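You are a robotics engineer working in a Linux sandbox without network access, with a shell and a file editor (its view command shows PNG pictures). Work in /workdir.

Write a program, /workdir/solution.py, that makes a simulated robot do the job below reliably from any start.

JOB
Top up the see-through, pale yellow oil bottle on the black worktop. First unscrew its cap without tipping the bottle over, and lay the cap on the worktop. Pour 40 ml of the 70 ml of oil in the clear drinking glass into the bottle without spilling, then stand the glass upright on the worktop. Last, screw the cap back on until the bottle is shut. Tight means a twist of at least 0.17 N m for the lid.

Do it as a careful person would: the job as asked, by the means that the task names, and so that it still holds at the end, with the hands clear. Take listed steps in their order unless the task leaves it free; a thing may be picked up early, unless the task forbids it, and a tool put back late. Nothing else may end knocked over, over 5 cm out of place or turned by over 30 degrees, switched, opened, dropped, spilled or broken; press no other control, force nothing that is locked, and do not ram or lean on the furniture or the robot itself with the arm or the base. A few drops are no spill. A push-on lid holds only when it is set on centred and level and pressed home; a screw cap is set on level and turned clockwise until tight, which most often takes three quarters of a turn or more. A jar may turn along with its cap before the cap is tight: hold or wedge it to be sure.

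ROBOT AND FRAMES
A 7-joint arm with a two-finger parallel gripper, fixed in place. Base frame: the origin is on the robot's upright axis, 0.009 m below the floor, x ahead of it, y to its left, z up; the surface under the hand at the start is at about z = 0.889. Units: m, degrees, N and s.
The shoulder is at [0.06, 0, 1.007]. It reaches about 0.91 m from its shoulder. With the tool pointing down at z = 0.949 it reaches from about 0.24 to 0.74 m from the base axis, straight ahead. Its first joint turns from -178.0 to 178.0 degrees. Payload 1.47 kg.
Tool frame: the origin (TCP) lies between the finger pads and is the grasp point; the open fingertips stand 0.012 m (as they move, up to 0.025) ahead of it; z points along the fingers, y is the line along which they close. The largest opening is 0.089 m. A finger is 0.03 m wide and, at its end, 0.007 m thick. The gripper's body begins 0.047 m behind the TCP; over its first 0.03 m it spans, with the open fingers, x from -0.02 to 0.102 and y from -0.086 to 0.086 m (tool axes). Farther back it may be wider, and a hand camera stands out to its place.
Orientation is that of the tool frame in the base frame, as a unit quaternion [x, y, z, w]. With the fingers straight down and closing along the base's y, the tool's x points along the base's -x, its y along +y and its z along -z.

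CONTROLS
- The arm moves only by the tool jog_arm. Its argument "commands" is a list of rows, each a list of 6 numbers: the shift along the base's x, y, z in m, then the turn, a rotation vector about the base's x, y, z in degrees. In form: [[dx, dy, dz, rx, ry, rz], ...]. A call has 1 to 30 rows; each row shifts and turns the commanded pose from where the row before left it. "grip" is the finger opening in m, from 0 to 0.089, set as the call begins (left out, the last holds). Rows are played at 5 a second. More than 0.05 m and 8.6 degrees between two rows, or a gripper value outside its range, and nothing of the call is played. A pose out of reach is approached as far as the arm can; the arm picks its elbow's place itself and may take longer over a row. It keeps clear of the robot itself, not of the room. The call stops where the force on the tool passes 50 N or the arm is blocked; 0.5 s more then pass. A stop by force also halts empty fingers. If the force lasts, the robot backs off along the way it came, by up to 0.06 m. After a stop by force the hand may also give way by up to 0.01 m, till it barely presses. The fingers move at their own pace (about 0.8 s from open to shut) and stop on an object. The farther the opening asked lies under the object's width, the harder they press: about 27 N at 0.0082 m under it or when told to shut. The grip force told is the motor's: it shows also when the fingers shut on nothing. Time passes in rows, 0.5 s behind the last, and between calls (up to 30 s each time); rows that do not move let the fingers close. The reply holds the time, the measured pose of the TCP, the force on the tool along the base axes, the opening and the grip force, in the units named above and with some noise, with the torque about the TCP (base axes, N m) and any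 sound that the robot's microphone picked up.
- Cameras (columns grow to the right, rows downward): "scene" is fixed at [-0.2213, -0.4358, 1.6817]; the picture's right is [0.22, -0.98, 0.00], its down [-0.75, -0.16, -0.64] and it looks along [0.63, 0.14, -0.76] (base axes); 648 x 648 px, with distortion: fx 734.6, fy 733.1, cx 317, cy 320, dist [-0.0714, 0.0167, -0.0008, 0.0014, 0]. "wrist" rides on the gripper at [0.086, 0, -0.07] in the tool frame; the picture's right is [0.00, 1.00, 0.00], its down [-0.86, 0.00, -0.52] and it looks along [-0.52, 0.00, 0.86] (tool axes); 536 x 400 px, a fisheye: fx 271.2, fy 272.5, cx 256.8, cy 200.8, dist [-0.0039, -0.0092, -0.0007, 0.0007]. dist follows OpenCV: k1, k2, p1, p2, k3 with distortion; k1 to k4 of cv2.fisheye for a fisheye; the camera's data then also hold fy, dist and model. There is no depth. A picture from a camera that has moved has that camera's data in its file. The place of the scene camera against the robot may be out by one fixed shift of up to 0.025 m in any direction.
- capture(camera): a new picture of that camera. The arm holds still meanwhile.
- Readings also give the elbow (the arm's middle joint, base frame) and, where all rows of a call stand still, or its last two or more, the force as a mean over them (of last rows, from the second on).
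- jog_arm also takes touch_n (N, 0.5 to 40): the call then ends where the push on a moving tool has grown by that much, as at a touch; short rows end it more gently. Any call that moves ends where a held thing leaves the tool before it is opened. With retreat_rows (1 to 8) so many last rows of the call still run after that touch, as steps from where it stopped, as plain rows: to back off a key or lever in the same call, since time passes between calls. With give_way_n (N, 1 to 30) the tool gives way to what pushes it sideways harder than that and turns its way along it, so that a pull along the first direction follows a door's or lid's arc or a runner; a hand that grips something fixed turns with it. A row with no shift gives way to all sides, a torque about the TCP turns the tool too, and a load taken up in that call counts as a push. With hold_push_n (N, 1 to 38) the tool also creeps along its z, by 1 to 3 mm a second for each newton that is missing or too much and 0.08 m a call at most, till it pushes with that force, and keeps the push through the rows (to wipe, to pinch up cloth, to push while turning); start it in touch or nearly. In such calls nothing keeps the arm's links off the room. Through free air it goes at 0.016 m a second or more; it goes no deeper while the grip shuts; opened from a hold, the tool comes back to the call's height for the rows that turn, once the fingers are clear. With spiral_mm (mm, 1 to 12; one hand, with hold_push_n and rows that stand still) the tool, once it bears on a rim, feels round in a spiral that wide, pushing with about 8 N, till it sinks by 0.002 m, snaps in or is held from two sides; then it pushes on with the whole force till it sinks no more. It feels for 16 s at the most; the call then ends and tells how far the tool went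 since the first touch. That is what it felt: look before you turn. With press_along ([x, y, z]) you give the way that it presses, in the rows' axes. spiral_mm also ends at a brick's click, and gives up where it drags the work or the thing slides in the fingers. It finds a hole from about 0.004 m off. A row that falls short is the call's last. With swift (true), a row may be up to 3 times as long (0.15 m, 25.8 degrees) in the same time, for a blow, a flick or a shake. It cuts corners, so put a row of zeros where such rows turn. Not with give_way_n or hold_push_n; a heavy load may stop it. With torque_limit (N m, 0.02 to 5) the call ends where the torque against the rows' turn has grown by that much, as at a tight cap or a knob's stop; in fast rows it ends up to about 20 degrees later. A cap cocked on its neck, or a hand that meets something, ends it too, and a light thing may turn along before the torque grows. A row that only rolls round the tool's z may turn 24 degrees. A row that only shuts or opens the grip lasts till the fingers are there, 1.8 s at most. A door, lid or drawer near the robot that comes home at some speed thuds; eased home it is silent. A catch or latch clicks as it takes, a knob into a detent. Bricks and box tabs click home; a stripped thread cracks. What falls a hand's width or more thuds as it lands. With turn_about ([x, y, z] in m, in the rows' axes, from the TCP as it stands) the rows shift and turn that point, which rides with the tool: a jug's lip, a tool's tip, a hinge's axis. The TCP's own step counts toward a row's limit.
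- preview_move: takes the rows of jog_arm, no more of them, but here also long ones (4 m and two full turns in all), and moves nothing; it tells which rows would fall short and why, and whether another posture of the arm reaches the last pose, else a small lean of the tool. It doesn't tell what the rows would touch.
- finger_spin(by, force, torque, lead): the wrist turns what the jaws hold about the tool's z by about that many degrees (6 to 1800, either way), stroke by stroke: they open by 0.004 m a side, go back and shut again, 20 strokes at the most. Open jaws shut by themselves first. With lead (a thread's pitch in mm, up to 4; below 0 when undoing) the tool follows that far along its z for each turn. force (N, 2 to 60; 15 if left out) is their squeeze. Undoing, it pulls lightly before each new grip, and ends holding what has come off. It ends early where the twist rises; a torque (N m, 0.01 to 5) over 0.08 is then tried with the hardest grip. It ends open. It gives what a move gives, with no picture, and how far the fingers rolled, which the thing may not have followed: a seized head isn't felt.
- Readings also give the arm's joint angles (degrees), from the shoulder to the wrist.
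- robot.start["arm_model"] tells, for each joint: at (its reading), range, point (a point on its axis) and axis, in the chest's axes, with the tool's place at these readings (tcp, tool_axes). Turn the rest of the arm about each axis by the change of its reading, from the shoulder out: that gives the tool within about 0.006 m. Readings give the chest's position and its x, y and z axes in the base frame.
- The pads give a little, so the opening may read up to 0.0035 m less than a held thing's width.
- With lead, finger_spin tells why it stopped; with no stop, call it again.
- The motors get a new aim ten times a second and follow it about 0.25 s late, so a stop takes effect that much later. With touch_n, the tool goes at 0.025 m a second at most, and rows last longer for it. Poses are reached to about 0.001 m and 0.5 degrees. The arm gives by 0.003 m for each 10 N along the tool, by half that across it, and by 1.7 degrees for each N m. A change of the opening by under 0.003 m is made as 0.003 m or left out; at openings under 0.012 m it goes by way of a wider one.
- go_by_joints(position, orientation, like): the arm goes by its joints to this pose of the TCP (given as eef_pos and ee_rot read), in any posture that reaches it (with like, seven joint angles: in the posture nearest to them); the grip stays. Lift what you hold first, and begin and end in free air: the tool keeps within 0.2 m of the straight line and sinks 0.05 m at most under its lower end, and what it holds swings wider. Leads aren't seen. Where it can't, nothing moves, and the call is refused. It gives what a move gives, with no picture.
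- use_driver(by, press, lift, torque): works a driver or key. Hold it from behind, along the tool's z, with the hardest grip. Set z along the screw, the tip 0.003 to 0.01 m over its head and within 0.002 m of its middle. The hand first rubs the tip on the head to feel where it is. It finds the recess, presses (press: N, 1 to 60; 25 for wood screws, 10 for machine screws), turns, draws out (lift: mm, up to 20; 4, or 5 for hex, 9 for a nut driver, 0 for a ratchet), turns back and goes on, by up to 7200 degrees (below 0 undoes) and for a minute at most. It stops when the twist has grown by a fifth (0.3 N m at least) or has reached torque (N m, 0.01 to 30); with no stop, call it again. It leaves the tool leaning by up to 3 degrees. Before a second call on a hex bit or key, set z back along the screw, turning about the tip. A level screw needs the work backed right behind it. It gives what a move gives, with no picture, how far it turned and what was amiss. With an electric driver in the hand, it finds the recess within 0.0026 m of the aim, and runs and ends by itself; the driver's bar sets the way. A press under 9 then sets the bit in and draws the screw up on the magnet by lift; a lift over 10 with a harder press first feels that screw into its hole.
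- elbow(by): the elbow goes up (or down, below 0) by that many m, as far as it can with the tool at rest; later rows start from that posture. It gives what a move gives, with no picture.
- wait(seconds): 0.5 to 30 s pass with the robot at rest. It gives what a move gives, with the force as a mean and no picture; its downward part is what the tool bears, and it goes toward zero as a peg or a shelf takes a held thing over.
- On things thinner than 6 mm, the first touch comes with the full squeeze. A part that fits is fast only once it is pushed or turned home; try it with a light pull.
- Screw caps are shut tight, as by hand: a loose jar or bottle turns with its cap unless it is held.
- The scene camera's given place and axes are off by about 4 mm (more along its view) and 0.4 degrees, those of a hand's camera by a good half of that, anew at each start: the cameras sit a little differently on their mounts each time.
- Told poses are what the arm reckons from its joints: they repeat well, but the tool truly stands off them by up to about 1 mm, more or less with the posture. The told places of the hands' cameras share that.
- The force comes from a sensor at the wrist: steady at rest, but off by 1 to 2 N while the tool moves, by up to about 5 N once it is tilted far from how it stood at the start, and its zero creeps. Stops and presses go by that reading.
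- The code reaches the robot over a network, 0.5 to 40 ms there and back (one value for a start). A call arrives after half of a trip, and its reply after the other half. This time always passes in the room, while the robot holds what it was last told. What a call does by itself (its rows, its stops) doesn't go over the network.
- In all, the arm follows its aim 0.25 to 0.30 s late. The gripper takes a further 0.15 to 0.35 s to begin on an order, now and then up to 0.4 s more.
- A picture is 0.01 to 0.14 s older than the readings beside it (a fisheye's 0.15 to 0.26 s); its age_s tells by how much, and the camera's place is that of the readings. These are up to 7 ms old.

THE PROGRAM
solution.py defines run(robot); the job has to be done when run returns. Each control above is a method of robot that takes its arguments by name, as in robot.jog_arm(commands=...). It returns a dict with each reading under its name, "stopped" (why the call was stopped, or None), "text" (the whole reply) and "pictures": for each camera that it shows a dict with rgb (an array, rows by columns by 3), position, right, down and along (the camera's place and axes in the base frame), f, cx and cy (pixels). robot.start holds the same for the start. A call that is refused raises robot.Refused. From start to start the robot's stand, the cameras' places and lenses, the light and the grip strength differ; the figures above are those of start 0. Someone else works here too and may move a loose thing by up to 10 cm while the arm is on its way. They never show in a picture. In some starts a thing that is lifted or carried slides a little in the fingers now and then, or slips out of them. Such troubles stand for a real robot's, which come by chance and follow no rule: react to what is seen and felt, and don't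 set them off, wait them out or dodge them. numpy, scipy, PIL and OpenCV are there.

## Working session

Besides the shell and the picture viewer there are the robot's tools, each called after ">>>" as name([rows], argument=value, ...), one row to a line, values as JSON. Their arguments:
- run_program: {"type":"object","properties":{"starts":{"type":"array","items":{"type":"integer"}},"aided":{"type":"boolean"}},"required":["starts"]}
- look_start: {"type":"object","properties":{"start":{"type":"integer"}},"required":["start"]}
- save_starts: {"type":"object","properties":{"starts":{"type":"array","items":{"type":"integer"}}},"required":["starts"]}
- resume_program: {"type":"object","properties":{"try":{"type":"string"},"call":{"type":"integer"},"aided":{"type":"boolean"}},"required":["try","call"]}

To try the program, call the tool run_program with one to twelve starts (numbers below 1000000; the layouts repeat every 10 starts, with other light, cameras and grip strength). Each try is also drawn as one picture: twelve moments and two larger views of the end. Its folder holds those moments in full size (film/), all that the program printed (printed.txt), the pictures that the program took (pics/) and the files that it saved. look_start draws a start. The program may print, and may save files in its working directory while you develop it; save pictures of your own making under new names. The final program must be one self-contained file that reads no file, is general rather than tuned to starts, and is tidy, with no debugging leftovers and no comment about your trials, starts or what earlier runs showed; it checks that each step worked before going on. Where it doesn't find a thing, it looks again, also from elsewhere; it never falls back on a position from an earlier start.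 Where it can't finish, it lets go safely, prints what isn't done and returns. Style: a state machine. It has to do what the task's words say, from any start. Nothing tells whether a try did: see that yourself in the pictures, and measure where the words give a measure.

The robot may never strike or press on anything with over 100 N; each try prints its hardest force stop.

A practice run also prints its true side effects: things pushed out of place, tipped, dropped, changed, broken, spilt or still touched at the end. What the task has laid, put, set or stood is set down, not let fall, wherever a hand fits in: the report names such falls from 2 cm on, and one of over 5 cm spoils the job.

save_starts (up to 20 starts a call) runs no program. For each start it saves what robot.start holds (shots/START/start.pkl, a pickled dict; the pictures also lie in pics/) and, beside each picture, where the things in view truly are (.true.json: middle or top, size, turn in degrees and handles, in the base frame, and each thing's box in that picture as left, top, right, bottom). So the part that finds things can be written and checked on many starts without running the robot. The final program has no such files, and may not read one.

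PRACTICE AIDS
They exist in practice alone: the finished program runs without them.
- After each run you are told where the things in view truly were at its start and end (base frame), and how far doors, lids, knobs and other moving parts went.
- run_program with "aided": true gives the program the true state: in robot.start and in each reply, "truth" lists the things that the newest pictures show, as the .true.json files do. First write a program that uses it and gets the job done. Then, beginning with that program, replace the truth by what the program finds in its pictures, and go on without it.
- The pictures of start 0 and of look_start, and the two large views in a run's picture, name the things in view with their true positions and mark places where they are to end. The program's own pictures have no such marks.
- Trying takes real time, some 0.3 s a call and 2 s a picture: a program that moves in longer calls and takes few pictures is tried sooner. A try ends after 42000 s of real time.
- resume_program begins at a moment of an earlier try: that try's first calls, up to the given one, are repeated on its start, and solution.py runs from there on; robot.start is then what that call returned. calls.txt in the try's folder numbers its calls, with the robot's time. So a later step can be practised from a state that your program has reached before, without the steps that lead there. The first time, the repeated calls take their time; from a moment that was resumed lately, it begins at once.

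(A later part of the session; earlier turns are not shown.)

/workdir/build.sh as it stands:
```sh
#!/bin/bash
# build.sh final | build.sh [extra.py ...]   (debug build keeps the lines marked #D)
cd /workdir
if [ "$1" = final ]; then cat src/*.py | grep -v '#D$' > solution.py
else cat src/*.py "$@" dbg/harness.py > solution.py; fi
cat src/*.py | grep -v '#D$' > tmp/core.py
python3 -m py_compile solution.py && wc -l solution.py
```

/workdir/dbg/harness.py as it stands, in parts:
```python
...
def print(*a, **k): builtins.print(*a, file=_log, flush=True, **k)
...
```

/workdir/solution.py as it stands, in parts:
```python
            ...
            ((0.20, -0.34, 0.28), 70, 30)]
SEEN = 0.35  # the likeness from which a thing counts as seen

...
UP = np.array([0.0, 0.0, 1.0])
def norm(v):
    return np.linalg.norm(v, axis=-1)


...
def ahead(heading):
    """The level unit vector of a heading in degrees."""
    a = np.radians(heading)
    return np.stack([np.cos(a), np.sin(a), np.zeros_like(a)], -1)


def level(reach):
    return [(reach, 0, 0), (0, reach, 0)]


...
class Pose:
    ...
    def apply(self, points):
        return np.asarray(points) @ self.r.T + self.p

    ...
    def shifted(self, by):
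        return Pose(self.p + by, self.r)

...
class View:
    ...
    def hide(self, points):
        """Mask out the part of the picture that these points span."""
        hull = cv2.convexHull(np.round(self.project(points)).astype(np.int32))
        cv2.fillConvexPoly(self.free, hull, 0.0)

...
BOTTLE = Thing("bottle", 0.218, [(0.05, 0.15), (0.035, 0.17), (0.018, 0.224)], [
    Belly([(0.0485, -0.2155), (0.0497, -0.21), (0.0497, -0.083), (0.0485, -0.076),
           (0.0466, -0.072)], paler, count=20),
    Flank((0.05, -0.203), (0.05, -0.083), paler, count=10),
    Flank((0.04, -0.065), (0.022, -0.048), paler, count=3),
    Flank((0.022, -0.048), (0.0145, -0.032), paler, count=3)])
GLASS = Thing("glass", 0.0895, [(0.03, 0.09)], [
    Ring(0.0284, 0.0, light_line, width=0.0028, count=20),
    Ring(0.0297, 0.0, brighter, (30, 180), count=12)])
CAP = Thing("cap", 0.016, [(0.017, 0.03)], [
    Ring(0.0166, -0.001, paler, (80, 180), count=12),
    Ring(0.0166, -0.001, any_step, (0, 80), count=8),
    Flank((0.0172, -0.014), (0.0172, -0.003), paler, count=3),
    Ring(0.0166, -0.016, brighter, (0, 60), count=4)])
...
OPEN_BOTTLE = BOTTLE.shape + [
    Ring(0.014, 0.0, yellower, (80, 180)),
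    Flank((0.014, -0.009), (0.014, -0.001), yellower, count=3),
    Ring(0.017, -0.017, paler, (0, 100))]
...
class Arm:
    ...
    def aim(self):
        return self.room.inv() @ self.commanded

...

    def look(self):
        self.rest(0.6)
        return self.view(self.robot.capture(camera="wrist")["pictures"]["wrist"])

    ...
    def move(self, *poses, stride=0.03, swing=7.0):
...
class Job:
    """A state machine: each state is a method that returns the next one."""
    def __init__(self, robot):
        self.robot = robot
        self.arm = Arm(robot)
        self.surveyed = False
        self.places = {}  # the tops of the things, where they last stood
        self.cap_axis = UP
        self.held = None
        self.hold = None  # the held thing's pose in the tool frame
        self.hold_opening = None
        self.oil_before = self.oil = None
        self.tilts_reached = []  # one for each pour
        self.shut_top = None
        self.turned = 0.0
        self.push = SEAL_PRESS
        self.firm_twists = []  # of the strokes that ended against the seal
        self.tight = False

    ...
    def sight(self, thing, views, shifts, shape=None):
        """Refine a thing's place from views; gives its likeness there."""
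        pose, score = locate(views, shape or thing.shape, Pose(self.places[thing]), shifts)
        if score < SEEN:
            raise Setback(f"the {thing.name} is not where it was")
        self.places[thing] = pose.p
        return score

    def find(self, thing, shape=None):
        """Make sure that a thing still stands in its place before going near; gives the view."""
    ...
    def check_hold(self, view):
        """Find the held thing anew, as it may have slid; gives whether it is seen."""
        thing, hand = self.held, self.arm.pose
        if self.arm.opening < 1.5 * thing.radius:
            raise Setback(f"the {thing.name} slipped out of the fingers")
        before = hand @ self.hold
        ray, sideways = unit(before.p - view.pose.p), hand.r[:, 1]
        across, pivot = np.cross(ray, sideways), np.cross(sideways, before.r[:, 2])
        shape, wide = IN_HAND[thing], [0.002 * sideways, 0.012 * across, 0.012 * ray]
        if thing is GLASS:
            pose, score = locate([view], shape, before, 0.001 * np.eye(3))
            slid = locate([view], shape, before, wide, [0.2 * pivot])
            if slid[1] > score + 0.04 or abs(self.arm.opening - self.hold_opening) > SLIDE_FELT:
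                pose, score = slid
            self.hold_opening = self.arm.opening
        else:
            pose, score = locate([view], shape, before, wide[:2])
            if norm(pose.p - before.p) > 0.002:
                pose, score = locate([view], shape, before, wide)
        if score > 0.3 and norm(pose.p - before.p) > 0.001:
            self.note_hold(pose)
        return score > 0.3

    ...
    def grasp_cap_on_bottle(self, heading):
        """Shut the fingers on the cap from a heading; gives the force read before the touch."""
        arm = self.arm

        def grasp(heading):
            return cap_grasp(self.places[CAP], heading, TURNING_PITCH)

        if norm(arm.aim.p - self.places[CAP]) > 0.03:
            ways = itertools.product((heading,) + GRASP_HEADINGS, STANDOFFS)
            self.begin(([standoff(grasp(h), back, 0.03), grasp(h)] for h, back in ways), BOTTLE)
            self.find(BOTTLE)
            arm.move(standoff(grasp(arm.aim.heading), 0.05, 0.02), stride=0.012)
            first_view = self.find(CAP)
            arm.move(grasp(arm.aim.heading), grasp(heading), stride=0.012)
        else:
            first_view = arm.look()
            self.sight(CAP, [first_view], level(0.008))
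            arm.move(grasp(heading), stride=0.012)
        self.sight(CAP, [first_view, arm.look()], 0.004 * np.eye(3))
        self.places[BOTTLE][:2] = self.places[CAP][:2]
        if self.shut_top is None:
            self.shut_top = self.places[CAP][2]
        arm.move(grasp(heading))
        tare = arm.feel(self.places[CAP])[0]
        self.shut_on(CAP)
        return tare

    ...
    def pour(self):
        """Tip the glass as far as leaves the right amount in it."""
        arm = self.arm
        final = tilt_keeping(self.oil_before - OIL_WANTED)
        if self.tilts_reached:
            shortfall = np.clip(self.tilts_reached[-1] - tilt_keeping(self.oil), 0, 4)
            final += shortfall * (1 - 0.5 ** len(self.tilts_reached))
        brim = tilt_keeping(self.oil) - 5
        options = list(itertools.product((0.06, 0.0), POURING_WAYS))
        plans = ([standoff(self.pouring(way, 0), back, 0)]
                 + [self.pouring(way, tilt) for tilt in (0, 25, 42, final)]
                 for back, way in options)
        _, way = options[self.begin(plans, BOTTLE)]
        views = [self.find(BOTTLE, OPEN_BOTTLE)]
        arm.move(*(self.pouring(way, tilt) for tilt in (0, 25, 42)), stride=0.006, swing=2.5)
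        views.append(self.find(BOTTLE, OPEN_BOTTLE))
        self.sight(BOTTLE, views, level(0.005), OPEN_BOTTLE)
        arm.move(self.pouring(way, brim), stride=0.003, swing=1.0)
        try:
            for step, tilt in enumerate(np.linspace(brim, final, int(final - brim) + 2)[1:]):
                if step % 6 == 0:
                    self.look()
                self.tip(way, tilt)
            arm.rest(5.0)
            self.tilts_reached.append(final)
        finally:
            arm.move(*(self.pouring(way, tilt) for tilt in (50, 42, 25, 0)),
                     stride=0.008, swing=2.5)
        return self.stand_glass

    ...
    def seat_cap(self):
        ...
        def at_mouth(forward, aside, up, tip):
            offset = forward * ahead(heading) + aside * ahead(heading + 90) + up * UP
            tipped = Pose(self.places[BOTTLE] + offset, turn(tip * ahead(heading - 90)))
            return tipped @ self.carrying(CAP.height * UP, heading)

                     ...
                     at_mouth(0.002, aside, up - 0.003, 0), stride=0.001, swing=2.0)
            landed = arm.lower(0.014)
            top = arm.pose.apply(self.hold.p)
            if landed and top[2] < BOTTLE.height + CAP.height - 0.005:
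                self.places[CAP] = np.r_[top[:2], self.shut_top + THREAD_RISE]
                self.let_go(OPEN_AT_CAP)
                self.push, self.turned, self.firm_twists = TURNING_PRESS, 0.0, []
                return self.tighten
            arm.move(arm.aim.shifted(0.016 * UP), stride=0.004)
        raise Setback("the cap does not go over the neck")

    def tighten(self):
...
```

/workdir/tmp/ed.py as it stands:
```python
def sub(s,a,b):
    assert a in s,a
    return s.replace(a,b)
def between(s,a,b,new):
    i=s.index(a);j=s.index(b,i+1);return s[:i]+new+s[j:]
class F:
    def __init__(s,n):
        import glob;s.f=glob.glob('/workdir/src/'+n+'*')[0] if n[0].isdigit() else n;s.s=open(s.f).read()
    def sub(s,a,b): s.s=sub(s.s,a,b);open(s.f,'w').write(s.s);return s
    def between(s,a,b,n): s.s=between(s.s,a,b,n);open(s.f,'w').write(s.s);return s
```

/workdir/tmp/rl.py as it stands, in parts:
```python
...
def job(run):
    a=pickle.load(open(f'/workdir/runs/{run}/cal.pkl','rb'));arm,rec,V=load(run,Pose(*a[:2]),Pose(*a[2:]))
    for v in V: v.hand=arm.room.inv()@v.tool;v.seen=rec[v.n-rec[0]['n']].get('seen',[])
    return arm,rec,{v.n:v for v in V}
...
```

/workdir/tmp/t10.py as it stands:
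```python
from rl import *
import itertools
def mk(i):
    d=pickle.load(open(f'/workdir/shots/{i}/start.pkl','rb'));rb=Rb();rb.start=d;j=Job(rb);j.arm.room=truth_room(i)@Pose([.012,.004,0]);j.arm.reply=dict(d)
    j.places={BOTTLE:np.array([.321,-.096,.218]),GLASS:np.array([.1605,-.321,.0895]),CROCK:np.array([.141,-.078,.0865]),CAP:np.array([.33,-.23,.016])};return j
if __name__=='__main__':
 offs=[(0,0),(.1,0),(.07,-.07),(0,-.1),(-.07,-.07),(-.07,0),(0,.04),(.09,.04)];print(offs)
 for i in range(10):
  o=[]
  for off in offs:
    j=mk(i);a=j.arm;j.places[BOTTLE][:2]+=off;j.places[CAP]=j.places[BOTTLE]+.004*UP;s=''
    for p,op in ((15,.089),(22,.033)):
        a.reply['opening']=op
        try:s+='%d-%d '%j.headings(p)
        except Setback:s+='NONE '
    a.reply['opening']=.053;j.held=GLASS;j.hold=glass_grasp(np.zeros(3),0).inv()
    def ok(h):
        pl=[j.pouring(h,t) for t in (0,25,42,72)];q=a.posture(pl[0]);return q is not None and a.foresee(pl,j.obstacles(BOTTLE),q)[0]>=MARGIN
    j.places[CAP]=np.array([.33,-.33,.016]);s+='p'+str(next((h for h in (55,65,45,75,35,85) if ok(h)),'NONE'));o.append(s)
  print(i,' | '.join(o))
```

```bash
cd /workdir/tmp && python3 - <<'P'
from ed import *
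F('00').sub("SEEN = 0.35 ","SEEN = 0.3 ")
f=F('50')
f.sub("if score > 0.3 and","if score > SEEN and").sub("return score > 0.3","return score > SEEN")
f.sub('''        self.shut_top = None
''','''        self.shut_top = None
        self.mouth_under_cap = None
''')
f.sub('''    def look(self):
        """A hand camera picture in which''','''    def find_mouth(self):
        """Sight the open bottle. Unless it has moved, the place where its cap sat counts by half."""
        self.find(BOTTLE, OPEN_BOTTLE)
        seen, known = self.places[BOTTLE], self.mouth_under_cap
        if known is not None and norm(seen - known) < 0.01:
            self.places[BOTTLE] = (seen + known) / 2

    def look(self):
        """A hand camera picture in which''')
f.sub("Unless it has moved, the place where its cap sat counts by half.","Unless it has moved, where its cap sat counts by half.")
f.sub('''        self.places[BOTTLE][:2] = self.places[CAP][:2]
''','''        self.places[BOTTLE] = self.mouth_under_cap = np.r_[self.places[CAP][:2], BOTTLE.height]
''')
f.sub('''        views = [self.find(BOTTLE, OPEN_BOTTLE)]
''','''        self.find_mouth()
''')
f.sub('''        views.append(self.find(BOTTLE, OPEN_BOTTLE))
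        self.sight(BOTTLE, views, level(0.005), OPEN_BOTTLE)
''','''        self.find_mouth()
''')
f.sub('''        self.find(BOTTLE, OPEN_BOTTLE)
        for aside''','''        self.find_mouth()
        for aside''')
f.sub('''            self.find(BOTTLE, OPEN_BOTTLE)
            arm.move(at_mouth(-0.004''','''            self.find_mouth()
            arm.move(at_mouth(-0.004''')
f.sub('''            arm.move(arm.aim.shifted(0.016 * UP), stride=0.004)
''','''            arm.move(arm.aim.shifted(0.016 * UP), stride=0.004)
            self.mouth_under_cap = None  # the miss may have nudged the bottle
''')
P
cd .. && ./build.sh final && awk 'length>100' solution.py; cd tmp; cat > g15.py <<'P'
# does find() notice a moved thing at every call site?
from fl import *
import collections
rng=np.random.default_rng(1);TH={t.name:t for t in (BOTTLE,GLASS,CAP)};C=collections.defaultdict(collections.Counter)
for run in sys.argv[1:]:
    arm,rec,V=job(run)
    for n,v in V.items():
        names=[s[0] for s in v.seen]
        for name in set(names):
            if names.count(name)<2 or name not in TH:continue
            t=TH[name];p=[s[1] for s in v.seen if s[0]==name][-1];shape=None
            if names[0]!=name:
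                h=TH[names[0]];rim=(h.radius+.001)*ahead(np.arange(0.,360,20));v.hide(Pose(*v.seen[0][1:3]).apply(np.r_[rim,rim-h.height*UP]));shape=OPEN_BOTTLE
            for k in range(6):
                j=Job.__new__(Job);j.look=lambda:v;j.places={t:p+rng.uniform(.02,.1)*ahead(rng.uniform(0,360))}
                try:j.find(t,shape);r='found' if norm(j.places[t]-p)<.004 else 'WRONG'
                except Setback:r='noticed'
                C[v.tag,name][r]+=1
for k,c in C.items():print(k,dict(c))
P
timeout 550 python3 g15.py 033_start132 033_start129 026_start113
```

```text
1496 solution.py
('loosen', 'bottle') {'noticed': 17, 'found': 1}
('loosen', 'cap') {'noticed': 18}
('lay_cap', 'cap') {'noticed': 16, 'found': 2}
('reach_glass', 'glass') {'noticed': 18}
('pour', 'bottle') {'noticed': 35, 'found': 1}
('take_cap', 'cap') {'noticed': 16, 'found': 2}
('seat_cap', 'bottle') {'noticed': 35, 'found': 1}
```

```bash
cd /workdir && cp solution.py tmp/final_034.py; rm -rf src_v034; cp -r src src_v034; md5sum solution.py; cd tmp && timeout 300 python3 dry.py 2 2
```

```text
238b6e1d0d72ac46efc457d80587a822  solution.py
```

>>> run_program(starts=[1000,2001,3002,4003,5004,6005,7006,8007,9008,10009,500012,900018])

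```text
start 1000: the program ran to its end; ended at 790 s after 528 calls; force stops 0; side effects: none; picture: runs/034_start1000/film.png
truly, at the start (base frame, m): olive oil bottle middle [0.419, 0.543, 0.994], turned 39.0 degrees; table glass middle [0.435, 0.268, 0.93], turned 39.0 degrees; end worktop top [0.483, 0.309, 0.885], turned -51.0 degrees
truly, at the end (base frame, m): olive oil bottle middle [0.414, 0.548, 0.994], turned 28.0 degrees; table glass middle [0.427, 0.267, 0.93], turned 41.0 degrees; end worktop top [0.483, 0.309, 0.885], turned -51.0 degrees; lid middle [0.414, 0.548, 1.099], turned 100.0 degrees; wooden lid middle [0.266, 0.446, 0.974], turned 39.0 degrees; salt crock middle [0.266, 0.446, 0.923], turned 39.0 degrees; kitchen top drawer middle [0.434, 0.385, 0.774], slid to 0.0 (shut 0.0, open 0.405)
truly, parts that move: kitchen top drawer slides from 0 (shut) to 405 (open) mm: 0 at the start, 0 to 0 on the way, 0 at the end; kitchen upper drawer slides from 0 (shut) to 405 (open) mm: 0 at the start, 0 to 0 on the way, 0 at the end; kitchen lower drawer slides from 0 (shut) to 405 (open) mm: 0 at the start, 0 to 0 on the way, 0 at the end
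42 ml of the 70 ml in the glass are poured.
The bottle is shut with a twist of 0.23 N m.

start 2001: the program ran to its end; ended at 687 s after 468 calls; force stops 0; side effects: none; picture: runs/034_start2001/film.png
truly, at the start (base frame, m): olive oil bottle middle [0.627, 0.128, 0.994], turned -3.0 degrees; table glass middle [0.455, -0.088, 0.93], turned -3.0 degrees; end worktop top [0.518, -0.09, 0.885], turned -93.0 degrees
truly, at the end (base frame, m): olive oil bottle middle [0.631, 0.128, 0.994], turned -17.0 degrees; table glass middle [0.455, -0.09, 0.93], turned 0.0 degrees; end worktop top [0.518, -0.09, 0.885], turned -93.0 degrees; lid middle [0.631, 0.128, 1.099], turned 76.0 degrees; wooden lid middle [0.448, 0.157, 0.975], turned -3.0 degrees; salt crock middle [0.448, 0.157, 0.923], turned -3.0 degrees; kitchen top drawer middle [0.532, 0.0, 0.774], slid to 0.0 (shut 0.0, open 0.405)
truly, parts that move: kitchen top drawer slides from 0 (shut) to 405 (open) mm: 0 at the start, 0 to 0 on the way, 0 at the end; kitchen upper drawer slides from 0 (shut) to 405 (open) mm: 0 at the start, 0 to 0 on the way, 0 at the end; kitchen lower drawer slides from 0 (shut) to 405 (open) mm: 0 at the start, 0 to 0 on the way, 0 at the end
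40 ml of the 70 ml in the glass are poured.
The bottle is shut with a twist of 0.38 N m.

start 3002: the program ran to its end; ended at 678 s after 472 calls; force stops 0; side effects: none; picture: runs/034_start3002/film.png
truly, at the start (base frame, m): olive oil bottle middle [0.287, 0.586, 0.99], turned 46.0 degrees; table glass middle [0.339, 0.315, 0.926], turned 46.0 degrees; end worktop top [0.381, 0.362, 0.881], turned -44.0 degrees; souvenir magnet middle [-0.109, 0.462, 1.277], turned -44.0 degrees; lid middle [0.287, 0.586, 1.094], turned 46.0 degrees; wooden lid middle [0.148, 0.469, 0.97], turned 46.0 degrees; calendar magnet middle [-0.114, 0.467, 1.183], turned -44.0 degrees
truly, at the end (base frame, m): olive oil bottle middle [0.281, 0.589, 0.99], turned 35.0 degrees; table glass middle [0.335, 0.316, 0.926], turned 48.0 degrees; end worktop top [0.381, 0.362, 0.881], turned -44.0 degrees; lid middle [0.281, 0.589, 1.094], turned 103.0 degrees; wooden lid middle [0.148, 0.469, 0.97], turned 46.0 degrees; salt crock middle [0.148, 0.469, 0.918], turned 46.0 degrees; kitchen top drawer middle [0.322, 0.43, 0.769], slid to 0.0 (shut 0.0, open 0.405)
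truly, parts that move: kitchen top drawer slides from 0 (shut) to 405 (open) mm: 0 at the start, 0 to 0 on the way, 0 at the end; kitchen upper drawer slides from 0 (shut) to 405 (open) mm: 0 at the start, 0 to 0 on the way, 0 at the end; kitchen lower drawer slides from 0 (shut) to 405 (open) mm: 0 at the start, 0 to 0 on the way, 0 at the end
39 ml of the 70 ml in the glass are poured.
The bottle is shut with a twist of 0.26 N m.

start 4003: the program ran to its end; ended at 690 s after 473 calls; force stops 0; side effects: none; picture: runs/034_start4003/film.png
truly, at the start (base frame, m): olive oil bottle middle [0.666, 0.24, 0.979], turned 3.0 degrees; table glass middle [0.519, 0.006, 0.915], turned 3.0 degrees; end worktop top [0.582, 0.012, 0.87], turned -87.0 degrees; souvenir magnet middle [0.293, 0.42, 1.267], turned -87.0 degrees; calendar magnet middle [0.292, 0.427, 1.173], turned -87.0 degrees; round magnet middle [0.285, 0.517, 1.233], turned -87.0 degrees; palm magnet middle [0.286, 0.527, 1.317], turned -87.0 degrees; round magnet middle [0.284, 0.526, 1.174], turned -87.0 degrees; round magnet middle [0.281, 0.578, 1.224], turned -87.0 degrees; wooden lid middle [0.485, 0.25, 0.959], turned 3.0 degrees; flower magnet middle [0.279, 0.65, 1.309], turned -87.0 degrees; flower magnet middle [0.279, 0.654, 1.219], turned -87.0 degrees; freezer door middle [0.309, 0.653, 1.377], turned to 0.0 degrees (shut 0.0, open 110.0)
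truly, at the end (base frame, m): olive oil bottle middle [0.664, 0.247, 0.979], turned -10.0 degrees; table glass middle [0.52, 0.008, 0.915], turned 5.0 degrees; end worktop top [0.582, 0.012, 0.87], turned -87.0 degrees; lid middle [0.664, 0.247, 1.084], turned 67.0 degrees; wooden lid middle [0.485, 0.25, 0.959], turned 3.0 degrees; salt crock middle [0.485, 0.25, 0.908], turned 3.0 degrees; kitchen top drawer middle [0.586, 0.102, 0.759], slid to 0.0 (shut 0.0, open 0.405)
truly, parts that move: freezer door turns from 0 (shut) to 110 (open) degrees: 0 at the start, 0 to 0 on the way, 0 at the end; kitchen top drawer slides from 0 (shut) to 405 (open) mm: 0 at the start, 0 to 0 on the way, 0 at the end; kitchen upper drawer slides from 0 (shut) to 405 (open) mm: 0 at the start, 0 to 0 on the way, 0 at the end; kitchen lower drawer slides from 0 (shut) to 405 (open) mm: 0 at the start, 0 to 0 on the way, 0 at the end
42 ml of the 69 ml in the glass are poured.
The bottle is shut with a twist of 0.39 N m.

start 5004: the program ran to its end; ended at 726 s after 510 calls; force stops 0; side effects: none; picture: runs/034_start5004/film.png
truly, at the start (base frame, m): olive oil bottle middle [0.393, 0.501, 0.994], turned 39.0 degrees; table glass middle [0.408, 0.225, 0.93], turned 39.0 degrees; end worktop top [0.456, 0.266, 0.885], turned -51.0 degrees; souvenir magnet middle [-0.016, 0.432, 1.281], turned -51.0 degrees; calendar magnet middle [-0.02, 0.438, 1.187], turned -51.0 degrees; lid middle [0.393, 0.501, 1.098], turned 39.0 degrees; round magnet middle [-0.078, 0.506, 1.248], turned -51.0 degrees; wooden lid middle [0.24, 0.404, 0.974], turned 39.0 degrees; palm magnet middle [-0.083, 0.516, 1.332], turned -51.0 degrees; round magnet middle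 [-0.084, 0.513, 1.188], turned -51.0 degrees; salt crock middle [0.24, 0.404, 0.922], turned 39.0 degrees; round magnet middle [-0.117, 0.555, 1.239], turned -51.0 degrees
truly, at the end (base frame, m): olive oil bottle middle [0.393, 0.508, 0.994], turned 11.0 degrees; table glass middle [0.404, 0.225, 0.93], turned 39.0 degrees; end worktop top [0.456, 0.266, 0.885], turned -51.0 degrees; lid middle [0.393, 0.508, 1.098], turned 104.0 degrees; wooden lid middle [0.24, 0.404, 0.974], turned 39.0 degrees; salt crock middle [0.24, 0.404, 0.922], turned 39.0 degrees; kitchen top drawer middle [0.407, 0.342, 0.774], slid to 0.0 (shut 0.0, open 0.405)
truly, parts that move: kitchen top drawer slides from 0 (shut) to 405 (open) mm: 0 at the start, 0 to 0 on the way, 0 at the end; kitchen upper drawer slides from 0 (shut) to 405 (open) mm: 0 at the start, 0 to 0 on the way, 0 at the end; kitchen lower drawer slides from 0 (shut) to 405 (open) mm: 0 at the start, 0 to 0 on the way, 0 at the end
39 ml of the 70 ml in the glass are poured.
The bottle is shut with a twist of 0.37 N m.

start 6005: the program ran to its end; ended at 858 s after 572 calls; force stops 0; side effects: none; picture: runs/034_start6005/film.png
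truly, at the start (base frame, m): olive oil bottle middle [0.249, 0.594, 0.997], turned 51.0 degrees; table glass middle [0.324, 0.328, 0.933], turned 51.0 degrees; end worktop top [0.362, 0.378, 0.888], turned -39.0 degrees
truly, at the end (base frame, m): olive oil bottle middle [0.244, 0.605, 0.997], turned 42.0 degrees; table glass middle [0.317, 0.327, 0.933], turned 54.0 degrees; end worktop top [0.362, 0.378, 0.888], turned -39.0 degrees; lid middle [0.244, 0.605, 1.101], turned 136.0 degrees; wooden lid middle [0.12, 0.466, 0.977], turned 51.0 degrees; salt crock middle [0.12, 0.466, 0.925], turned 51.0 degrees
truly, parts that move: kitchen lower drawer slides from 0 (shut) to 405 (open) mm: 0 at the start, 0 to 0 on the way, 0 at the end
lay_cap: stopped in row 6: the held thing left the tool; the commanded pose is now the measured one
lift_glass: the glass has slid too far in the fingers to pour from
40 ml of the 70 ml in the glass are poured.
The bottle is shut with a twist of 0.27 N m.

start 7006: the program ran to its end; ended at 695 s after 480 calls; force stops 0; side effects: none; picture: runs/034_start7006/film.png
truly, at the start (base frame, m): olive oil bottle middle [0.303, 0.629, 0.995], turned 48.0 degrees; table glass middle [0.364, 0.36, 0.931], turned 48.0 degrees; end worktop top [0.405, 0.409, 0.886], turned -42.0 degrees; souvenir magnet middle [-0.088, 0.493, 1.282], turned -42.0 degrees; calendar magnet middle [-0.094, 0.498, 1.188], turned -42.0 degrees; round magnet middle [-0.162, 0.556, 1.249], turned -42.0 degrees; palm magnet middle [-0.169, 0.564, 1.333], turned -42.0 degrees; wooden lid middle [0.168, 0.508, 0.975], turned 48.0 degrees; lid middle [0.303, 0.629, 1.099], turned 48.0 degrees
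truly, at the end (base frame, m): olive oil bottle middle [0.295, 0.633, 0.995], turned 38.0 degrees; table glass middle [0.361, 0.359, 0.931], turned 50.0 degrees; end worktop top [0.405, 0.409, 0.886], turned -42.0 degrees; lid middle [0.295, 0.633, 1.099], turned 118.0 degrees; wooden lid middle [0.168, 0.508, 0.975], turned 48.0 degrees; salt crock middle [0.168, 0.508, 0.923], turned 48.0 degrees; kitchen top drawer middle [0.343, 0.475, 0.775], slid to 0.0 (shut 0.0, open 0.405)
truly, parts that move: kitchen top drawer slides from 0 (shut) to 405 (open) mm: 0 at the start, 0 to 0 on the way, 0 at the end; kitchen upper drawer slides from 0 (shut) to 405 (open) mm: 0 at the start, 0 to 0 on the way, 0 at the end; kitchen lower drawer slides from 0 (shut) to 405 (open) mm: 0 at the start, 0 to 0 on the way, 0 at the end
41 ml of the 70 ml in the glass are poured.
The bottle is shut with a twist of 0.26 N m.

start 8007: the program ran to its end; ended at 863 s after 561 calls; force stops 0; side effects: none; picture: runs/034_start8007/film.png
truly, at the start (base frame, m): olive oil bottle middle [0.345, 0.545, 0.992], turned 44.0 degrees; table glass middle [0.387, 0.272, 0.928], turned 44.0 degrees; end worktop top [0.431, 0.317, 0.883], turned -46.0 degrees; souvenir magnet middle [-0.055, 0.438, 1.28], turned -46.0 degrees; calendar magnet middle [-0.06, 0.443, 1.186], turned -46.0 degrees; round magnet middle [-0.13, 0.513, 1.187], turned -46.0 degrees; wooden lid middle [0.202, 0.434, 0.972], turned 44.0 degrees; lid middle [0.345, 0.545, 1.097], turned 44.0 degrees; salt crock middle [0.202, 0.434, 0.921], turned 44.0 degrees; freezer door middle [-0.194, 0.625, 1.39], turned to 0.0 degrees (shut 0.0, open 110.0)
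truly, at the end (base frame, m): olive oil bottle middle [0.343, 0.547, 0.992], turned 34.0 degrees; table glass middle [0.381, 0.277, 0.928], turned 47.0 degrees; end worktop top [0.431, 0.317, 0.883], turned -46.0 degrees; lid middle [0.343, 0.547, 1.097], turned 114.0 degrees; wooden lid middle [0.202, 0.434, 0.972], turned 44.0 degrees; salt crock middle [0.202, 0.434, 0.921], turned 44.0 degrees
truly, parts that move: freezer door turns from 0 (shut) to 110 (open) degrees: 0 at the start, 0 to 0 on the way, 0 at the end; kitchen top drawer slides from 0 (shut) to 405 (open) mm: 0 at the start, 0 to 0 on the way, 0 at the end; kitchen upper drawer slides from 0 (shut) to 405 (open) mm: 0 at the start, 0 to 0 on the way, 0 at the end; kitchen lower drawer slides from 0 (shut) to 405 (open) mm: 0 at the start, 0 to 0 on the way, 0 at the end
pour: the glass has slid too far in the fingers to pour from
41 ml of the 71 ml in the glass are poured.
The bottle is shut with a twist of 0.25 N m.

start 9008: the program ran to its end; ended at 745 s after 536 calls; force stops 0; side effects: none; picture: runs/034_start9008/film.png
truly, at the start (base frame, m): olive oil bottle middle [0.564, 0.206, 0.991], turned 5.0 degrees; table glass middle [0.425, -0.032, 0.927], turned 5.0 degrees; end worktop top [0.488, -0.024, 0.882], turned -85.0 degrees; wooden lid middle [0.383, 0.21, 0.971], turned 5.0 degrees; lid middle [0.564, 0.206, 1.095], turned 5.0 degrees; souvenir magnet middle [0.185, 0.374, 1.278], turned -85.0 degrees; calendar magnet middle [0.185, 0.382, 1.184], turned -85.0 degrees; salt crock middle [0.383, 0.21, 0.919], turned 5.0 degrees
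truly, at the end (base frame, m): olive oil bottle middle [0.57, 0.21, 0.991], turned -72.0 degrees; table glass middle [0.426, -0.032, 0.927], turned 7.0 degrees; end worktop top [0.488, -0.024, 0.882], turned -85.0 degrees; lid middle [0.57, 0.21, 1.095], turned 26.0 degrees; wooden lid middle [0.383, 0.21, 0.971], turned 5.0 degrees; salt crock middle [0.383, 0.21, 0.919], turned 5.0 degrees; kitchen top drawer middle [0.488, 0.066, 0.771], slid to 0.0 (shut 0.0, open 0.405)
truly, parts that move: kitchen top drawer slides from 0 (shut) to 405 (open) mm: 0 at the start, 0 to 0 on the way, 0 at the end; kitchen upper drawer slides from 0 (shut) to 405 (open) mm: 0 at the start, 0 to 0 on the way, 0 at the end; kitchen lower drawer slides from 0 (shut) to 405 (open) mm: 0 at the start, 0 to 0 on the way, 0 at the end
40 ml of the 70 ml in the glass are poured.
The bottle is shut with a twist of 0.36 N m.

start 10009: the program ran to its end; ended at 717 s after 506 calls; force stops 0; side effects: none; picture: runs/034_start10009/film.png
truly, at the start (base frame, m): olive oil bottle middle [0.328, 0.542, 0.993], turned 46.0 degrees; table glass middle [0.38, 0.271, 0.929], turned 46.0 degrees; end worktop top [0.422, 0.318, 0.884], turned -44.0 degrees
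truly, at the end (base frame, m): olive oil bottle middle [0.322, 0.551, 0.993], turned 2.0 degrees; table glass middle [0.382, 0.272, 0.929], turned 47.0 degrees; end worktop top [0.422, 0.318, 0.884], turned -44.0 degrees; lid middle [0.322, 0.551, 1.097], turned 93.0 degrees; wooden lid middle [0.189, 0.426, 0.973], turned 46.0 degrees; salt crock middle [0.189, 0.426, 0.921], turned 46.0 degrees; kitchen top drawer middle [0.363, 0.387, 0.773], slid to 0.0 (shut 0.0, open 0.405)
truly, parts that move: kitchen top drawer slides from 0 (shut) to 405 (open) mm: 0 at the start, 0 to 0 on the way, 0 at the end; kitchen upper drawer slides from 0 (shut) to 405 (open) mm: 0 at the start, 0 to 0 on the way, 0 at the end; kitchen lower drawer slides from 0 (shut) to 405 (open) mm: 0 at the start, 0 to 0 on the way, 0 at the end
41 ml of the 70 ml in the glass are poured.
The bottle is shut with a twist of 0.34 N m.

start 500012: the program ran to its end; ended at 665 s after 471 calls; force stops 0; side effects: none; picture: runs/034_start500012/film.png
truly, at the start (base frame, m): olive oil bottle middle [0.287, 0.586, 0.992], turned 46.0 degrees; table glass middle [0.339, 0.315, 0.928], turned 46.0 degrees; end worktop top [0.381, 0.362, 0.883], turned -44.0 degrees; souvenir magnet middle [-0.109, 0.462, 1.279], turned -44.0 degrees; calendar magnet middle [-0.114, 0.467, 1.185], turned -44.0 degrees; lid middle [0.287, 0.586, 1.096], turned 46.0 degrees; wooden lid middle [0.148, 0.469, 0.972], turned 46.0 degrees
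truly, at the end (base frame, m): olive oil bottle middle [0.283, 0.59, 0.992], turned 37.0 degrees; table glass middle [0.337, 0.317, 0.928], turned 47.0 degrees; end worktop top [0.381, 0.362, 0.883], turned -44.0 degrees; lid middle [0.283, 0.59, 1.096], turned 103.0 degrees; wooden lid middle [0.148, 0.469, 0.972], turned 46.0 degrees; salt crock middle [0.148, 0.469, 0.92], turned 46.0 degrees; kitchen top drawer middle [0.322, 0.43, 0.772], slid to 0.0 (shut 0.0, open 0.405)
truly, parts that move: kitchen top drawer slides from 0 (shut) to 405 (open) mm: 0 at the start, 0 to 0 on the way, 0 at the end; kitchen upper drawer slides from 0 (shut) to 405 (open) mm: 0 at the start, 0 to 0 on the way, 0 at the end; kitchen lower drawer slides from 0 (shut) to 405 (open) mm: 0 at the start, 0 to 0 on the way, 0 at the end
40 ml of the 70 ml in the glass are poured.
The bottle is shut with a twist of 0.27 N m.

start 900018: the program ran to its end; ended at 712 s after 499 calls; force stops 0; side effects: none; picture: runs/034_start900018/film.png
truly, at the start (base frame, m): olive oil bottle middle [0.564, 0.206, 0.998], turned 5.0 degrees; table glass middle [0.425, -0.032, 0.934], turned 5.0 degrees; end worktop top [0.488, -0.025, 0.889], turned -85.0 degrees; lid middle [0.564, 0.206, 1.102], turned 5.0 degrees
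truly, at the end (base frame, m): olive oil bottle middle [0.559, 0.214, 0.998], turned -34.0 degrees; table glass middle [0.426, -0.035, 0.934], turned 6.0 degrees; end worktop top [0.488, -0.025, 0.889], turned -85.0 degrees; lid middle [0.559, 0.214, 1.102], turned 55.0 degrees; wooden lid middle [0.383, 0.21, 0.978], turned 5.0 degrees; salt crock middle [0.383, 0.21, 0.926], turned 5.0 degrees; kitchen top drawer middle [0.488, 0.066, 0.777], slid to 0.0 (shut 0.0, open 0.405)
truly, parts that move: kitchen top drawer slides from 0 (shut) to 405 (open) mm: 0 at the start, 0 to 0 on the way, 0 at the end; kitchen upper drawer slides from 0 (shut) to 405 (open) mm: 0 at the start, 0 to 0 on the way, 0 at the end; kitchen lower drawer slides from 0 (shut) to 405 (open) mm: 0 at the start, 0 to 0 on the way, 0 at the end
41 ml of the 70 ml in the glass are poured.
The bottle is shut with a twist of 0.30 N m.
```

```bash
cd /workdir && md5sum solution.py tmp/final_034.py && wc -l solution.py && python3 -c "import ast;ast.parse(open('solution.py').read());print('parses')" && ls runs | grep '^034' && ls runs/034_start6005 && grep -n -i -E "open\(|pickle|imwrite|imread|truth|\.save|debug|start [0-9]" solution.py; for s in 6005 8007 9008 10009 900018; do echo "== $s"; cat runs/034_start$s/printed.txt; done
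```

```text
238b6e1d0d72ac46efc457d80587a822  solution.py
238b6e1d0d72ac46efc457d80587a822  tmp/final_034.py
1496 solution.py
parses
034_start1000
034_start10009
034_start2001
034_start3002
034_start4003
034_start500012
034_start5004
034_start6005
034_start7006
034_start8007
034_start900018
034_start9008
calls.txt
film
film.png
pics
printed.txt
solution.py
== 6005
lay_cap: stopped in row 6: the held thing left the tool; the commanded pose is now the measured one
lift_glass: the glass has slid too far in the fingers to pour from
40 ml of the 70 ml in the glass are poured.
The bottle is shut with a twist of 0.27 N m.
== 8007
pour: the glass has slid too far in the fingers to pour from
41 ml of the 71 ml in the glass are poured.
The bottle is shut with a twist of 0.25 N m.
== 9008
40 ml of the 70 ml in the glass are poured.
The bottle is shut with a twist of 0.36 N m.
== 10009
41 ml of the 70 ml in the glass are poured.
The bottle is shut with a twist of 0.34 N m.
== 900018
41 ml of the 70 ml in the glass are poured.
The bottle is shut with a twist of 0.30 N m.
```

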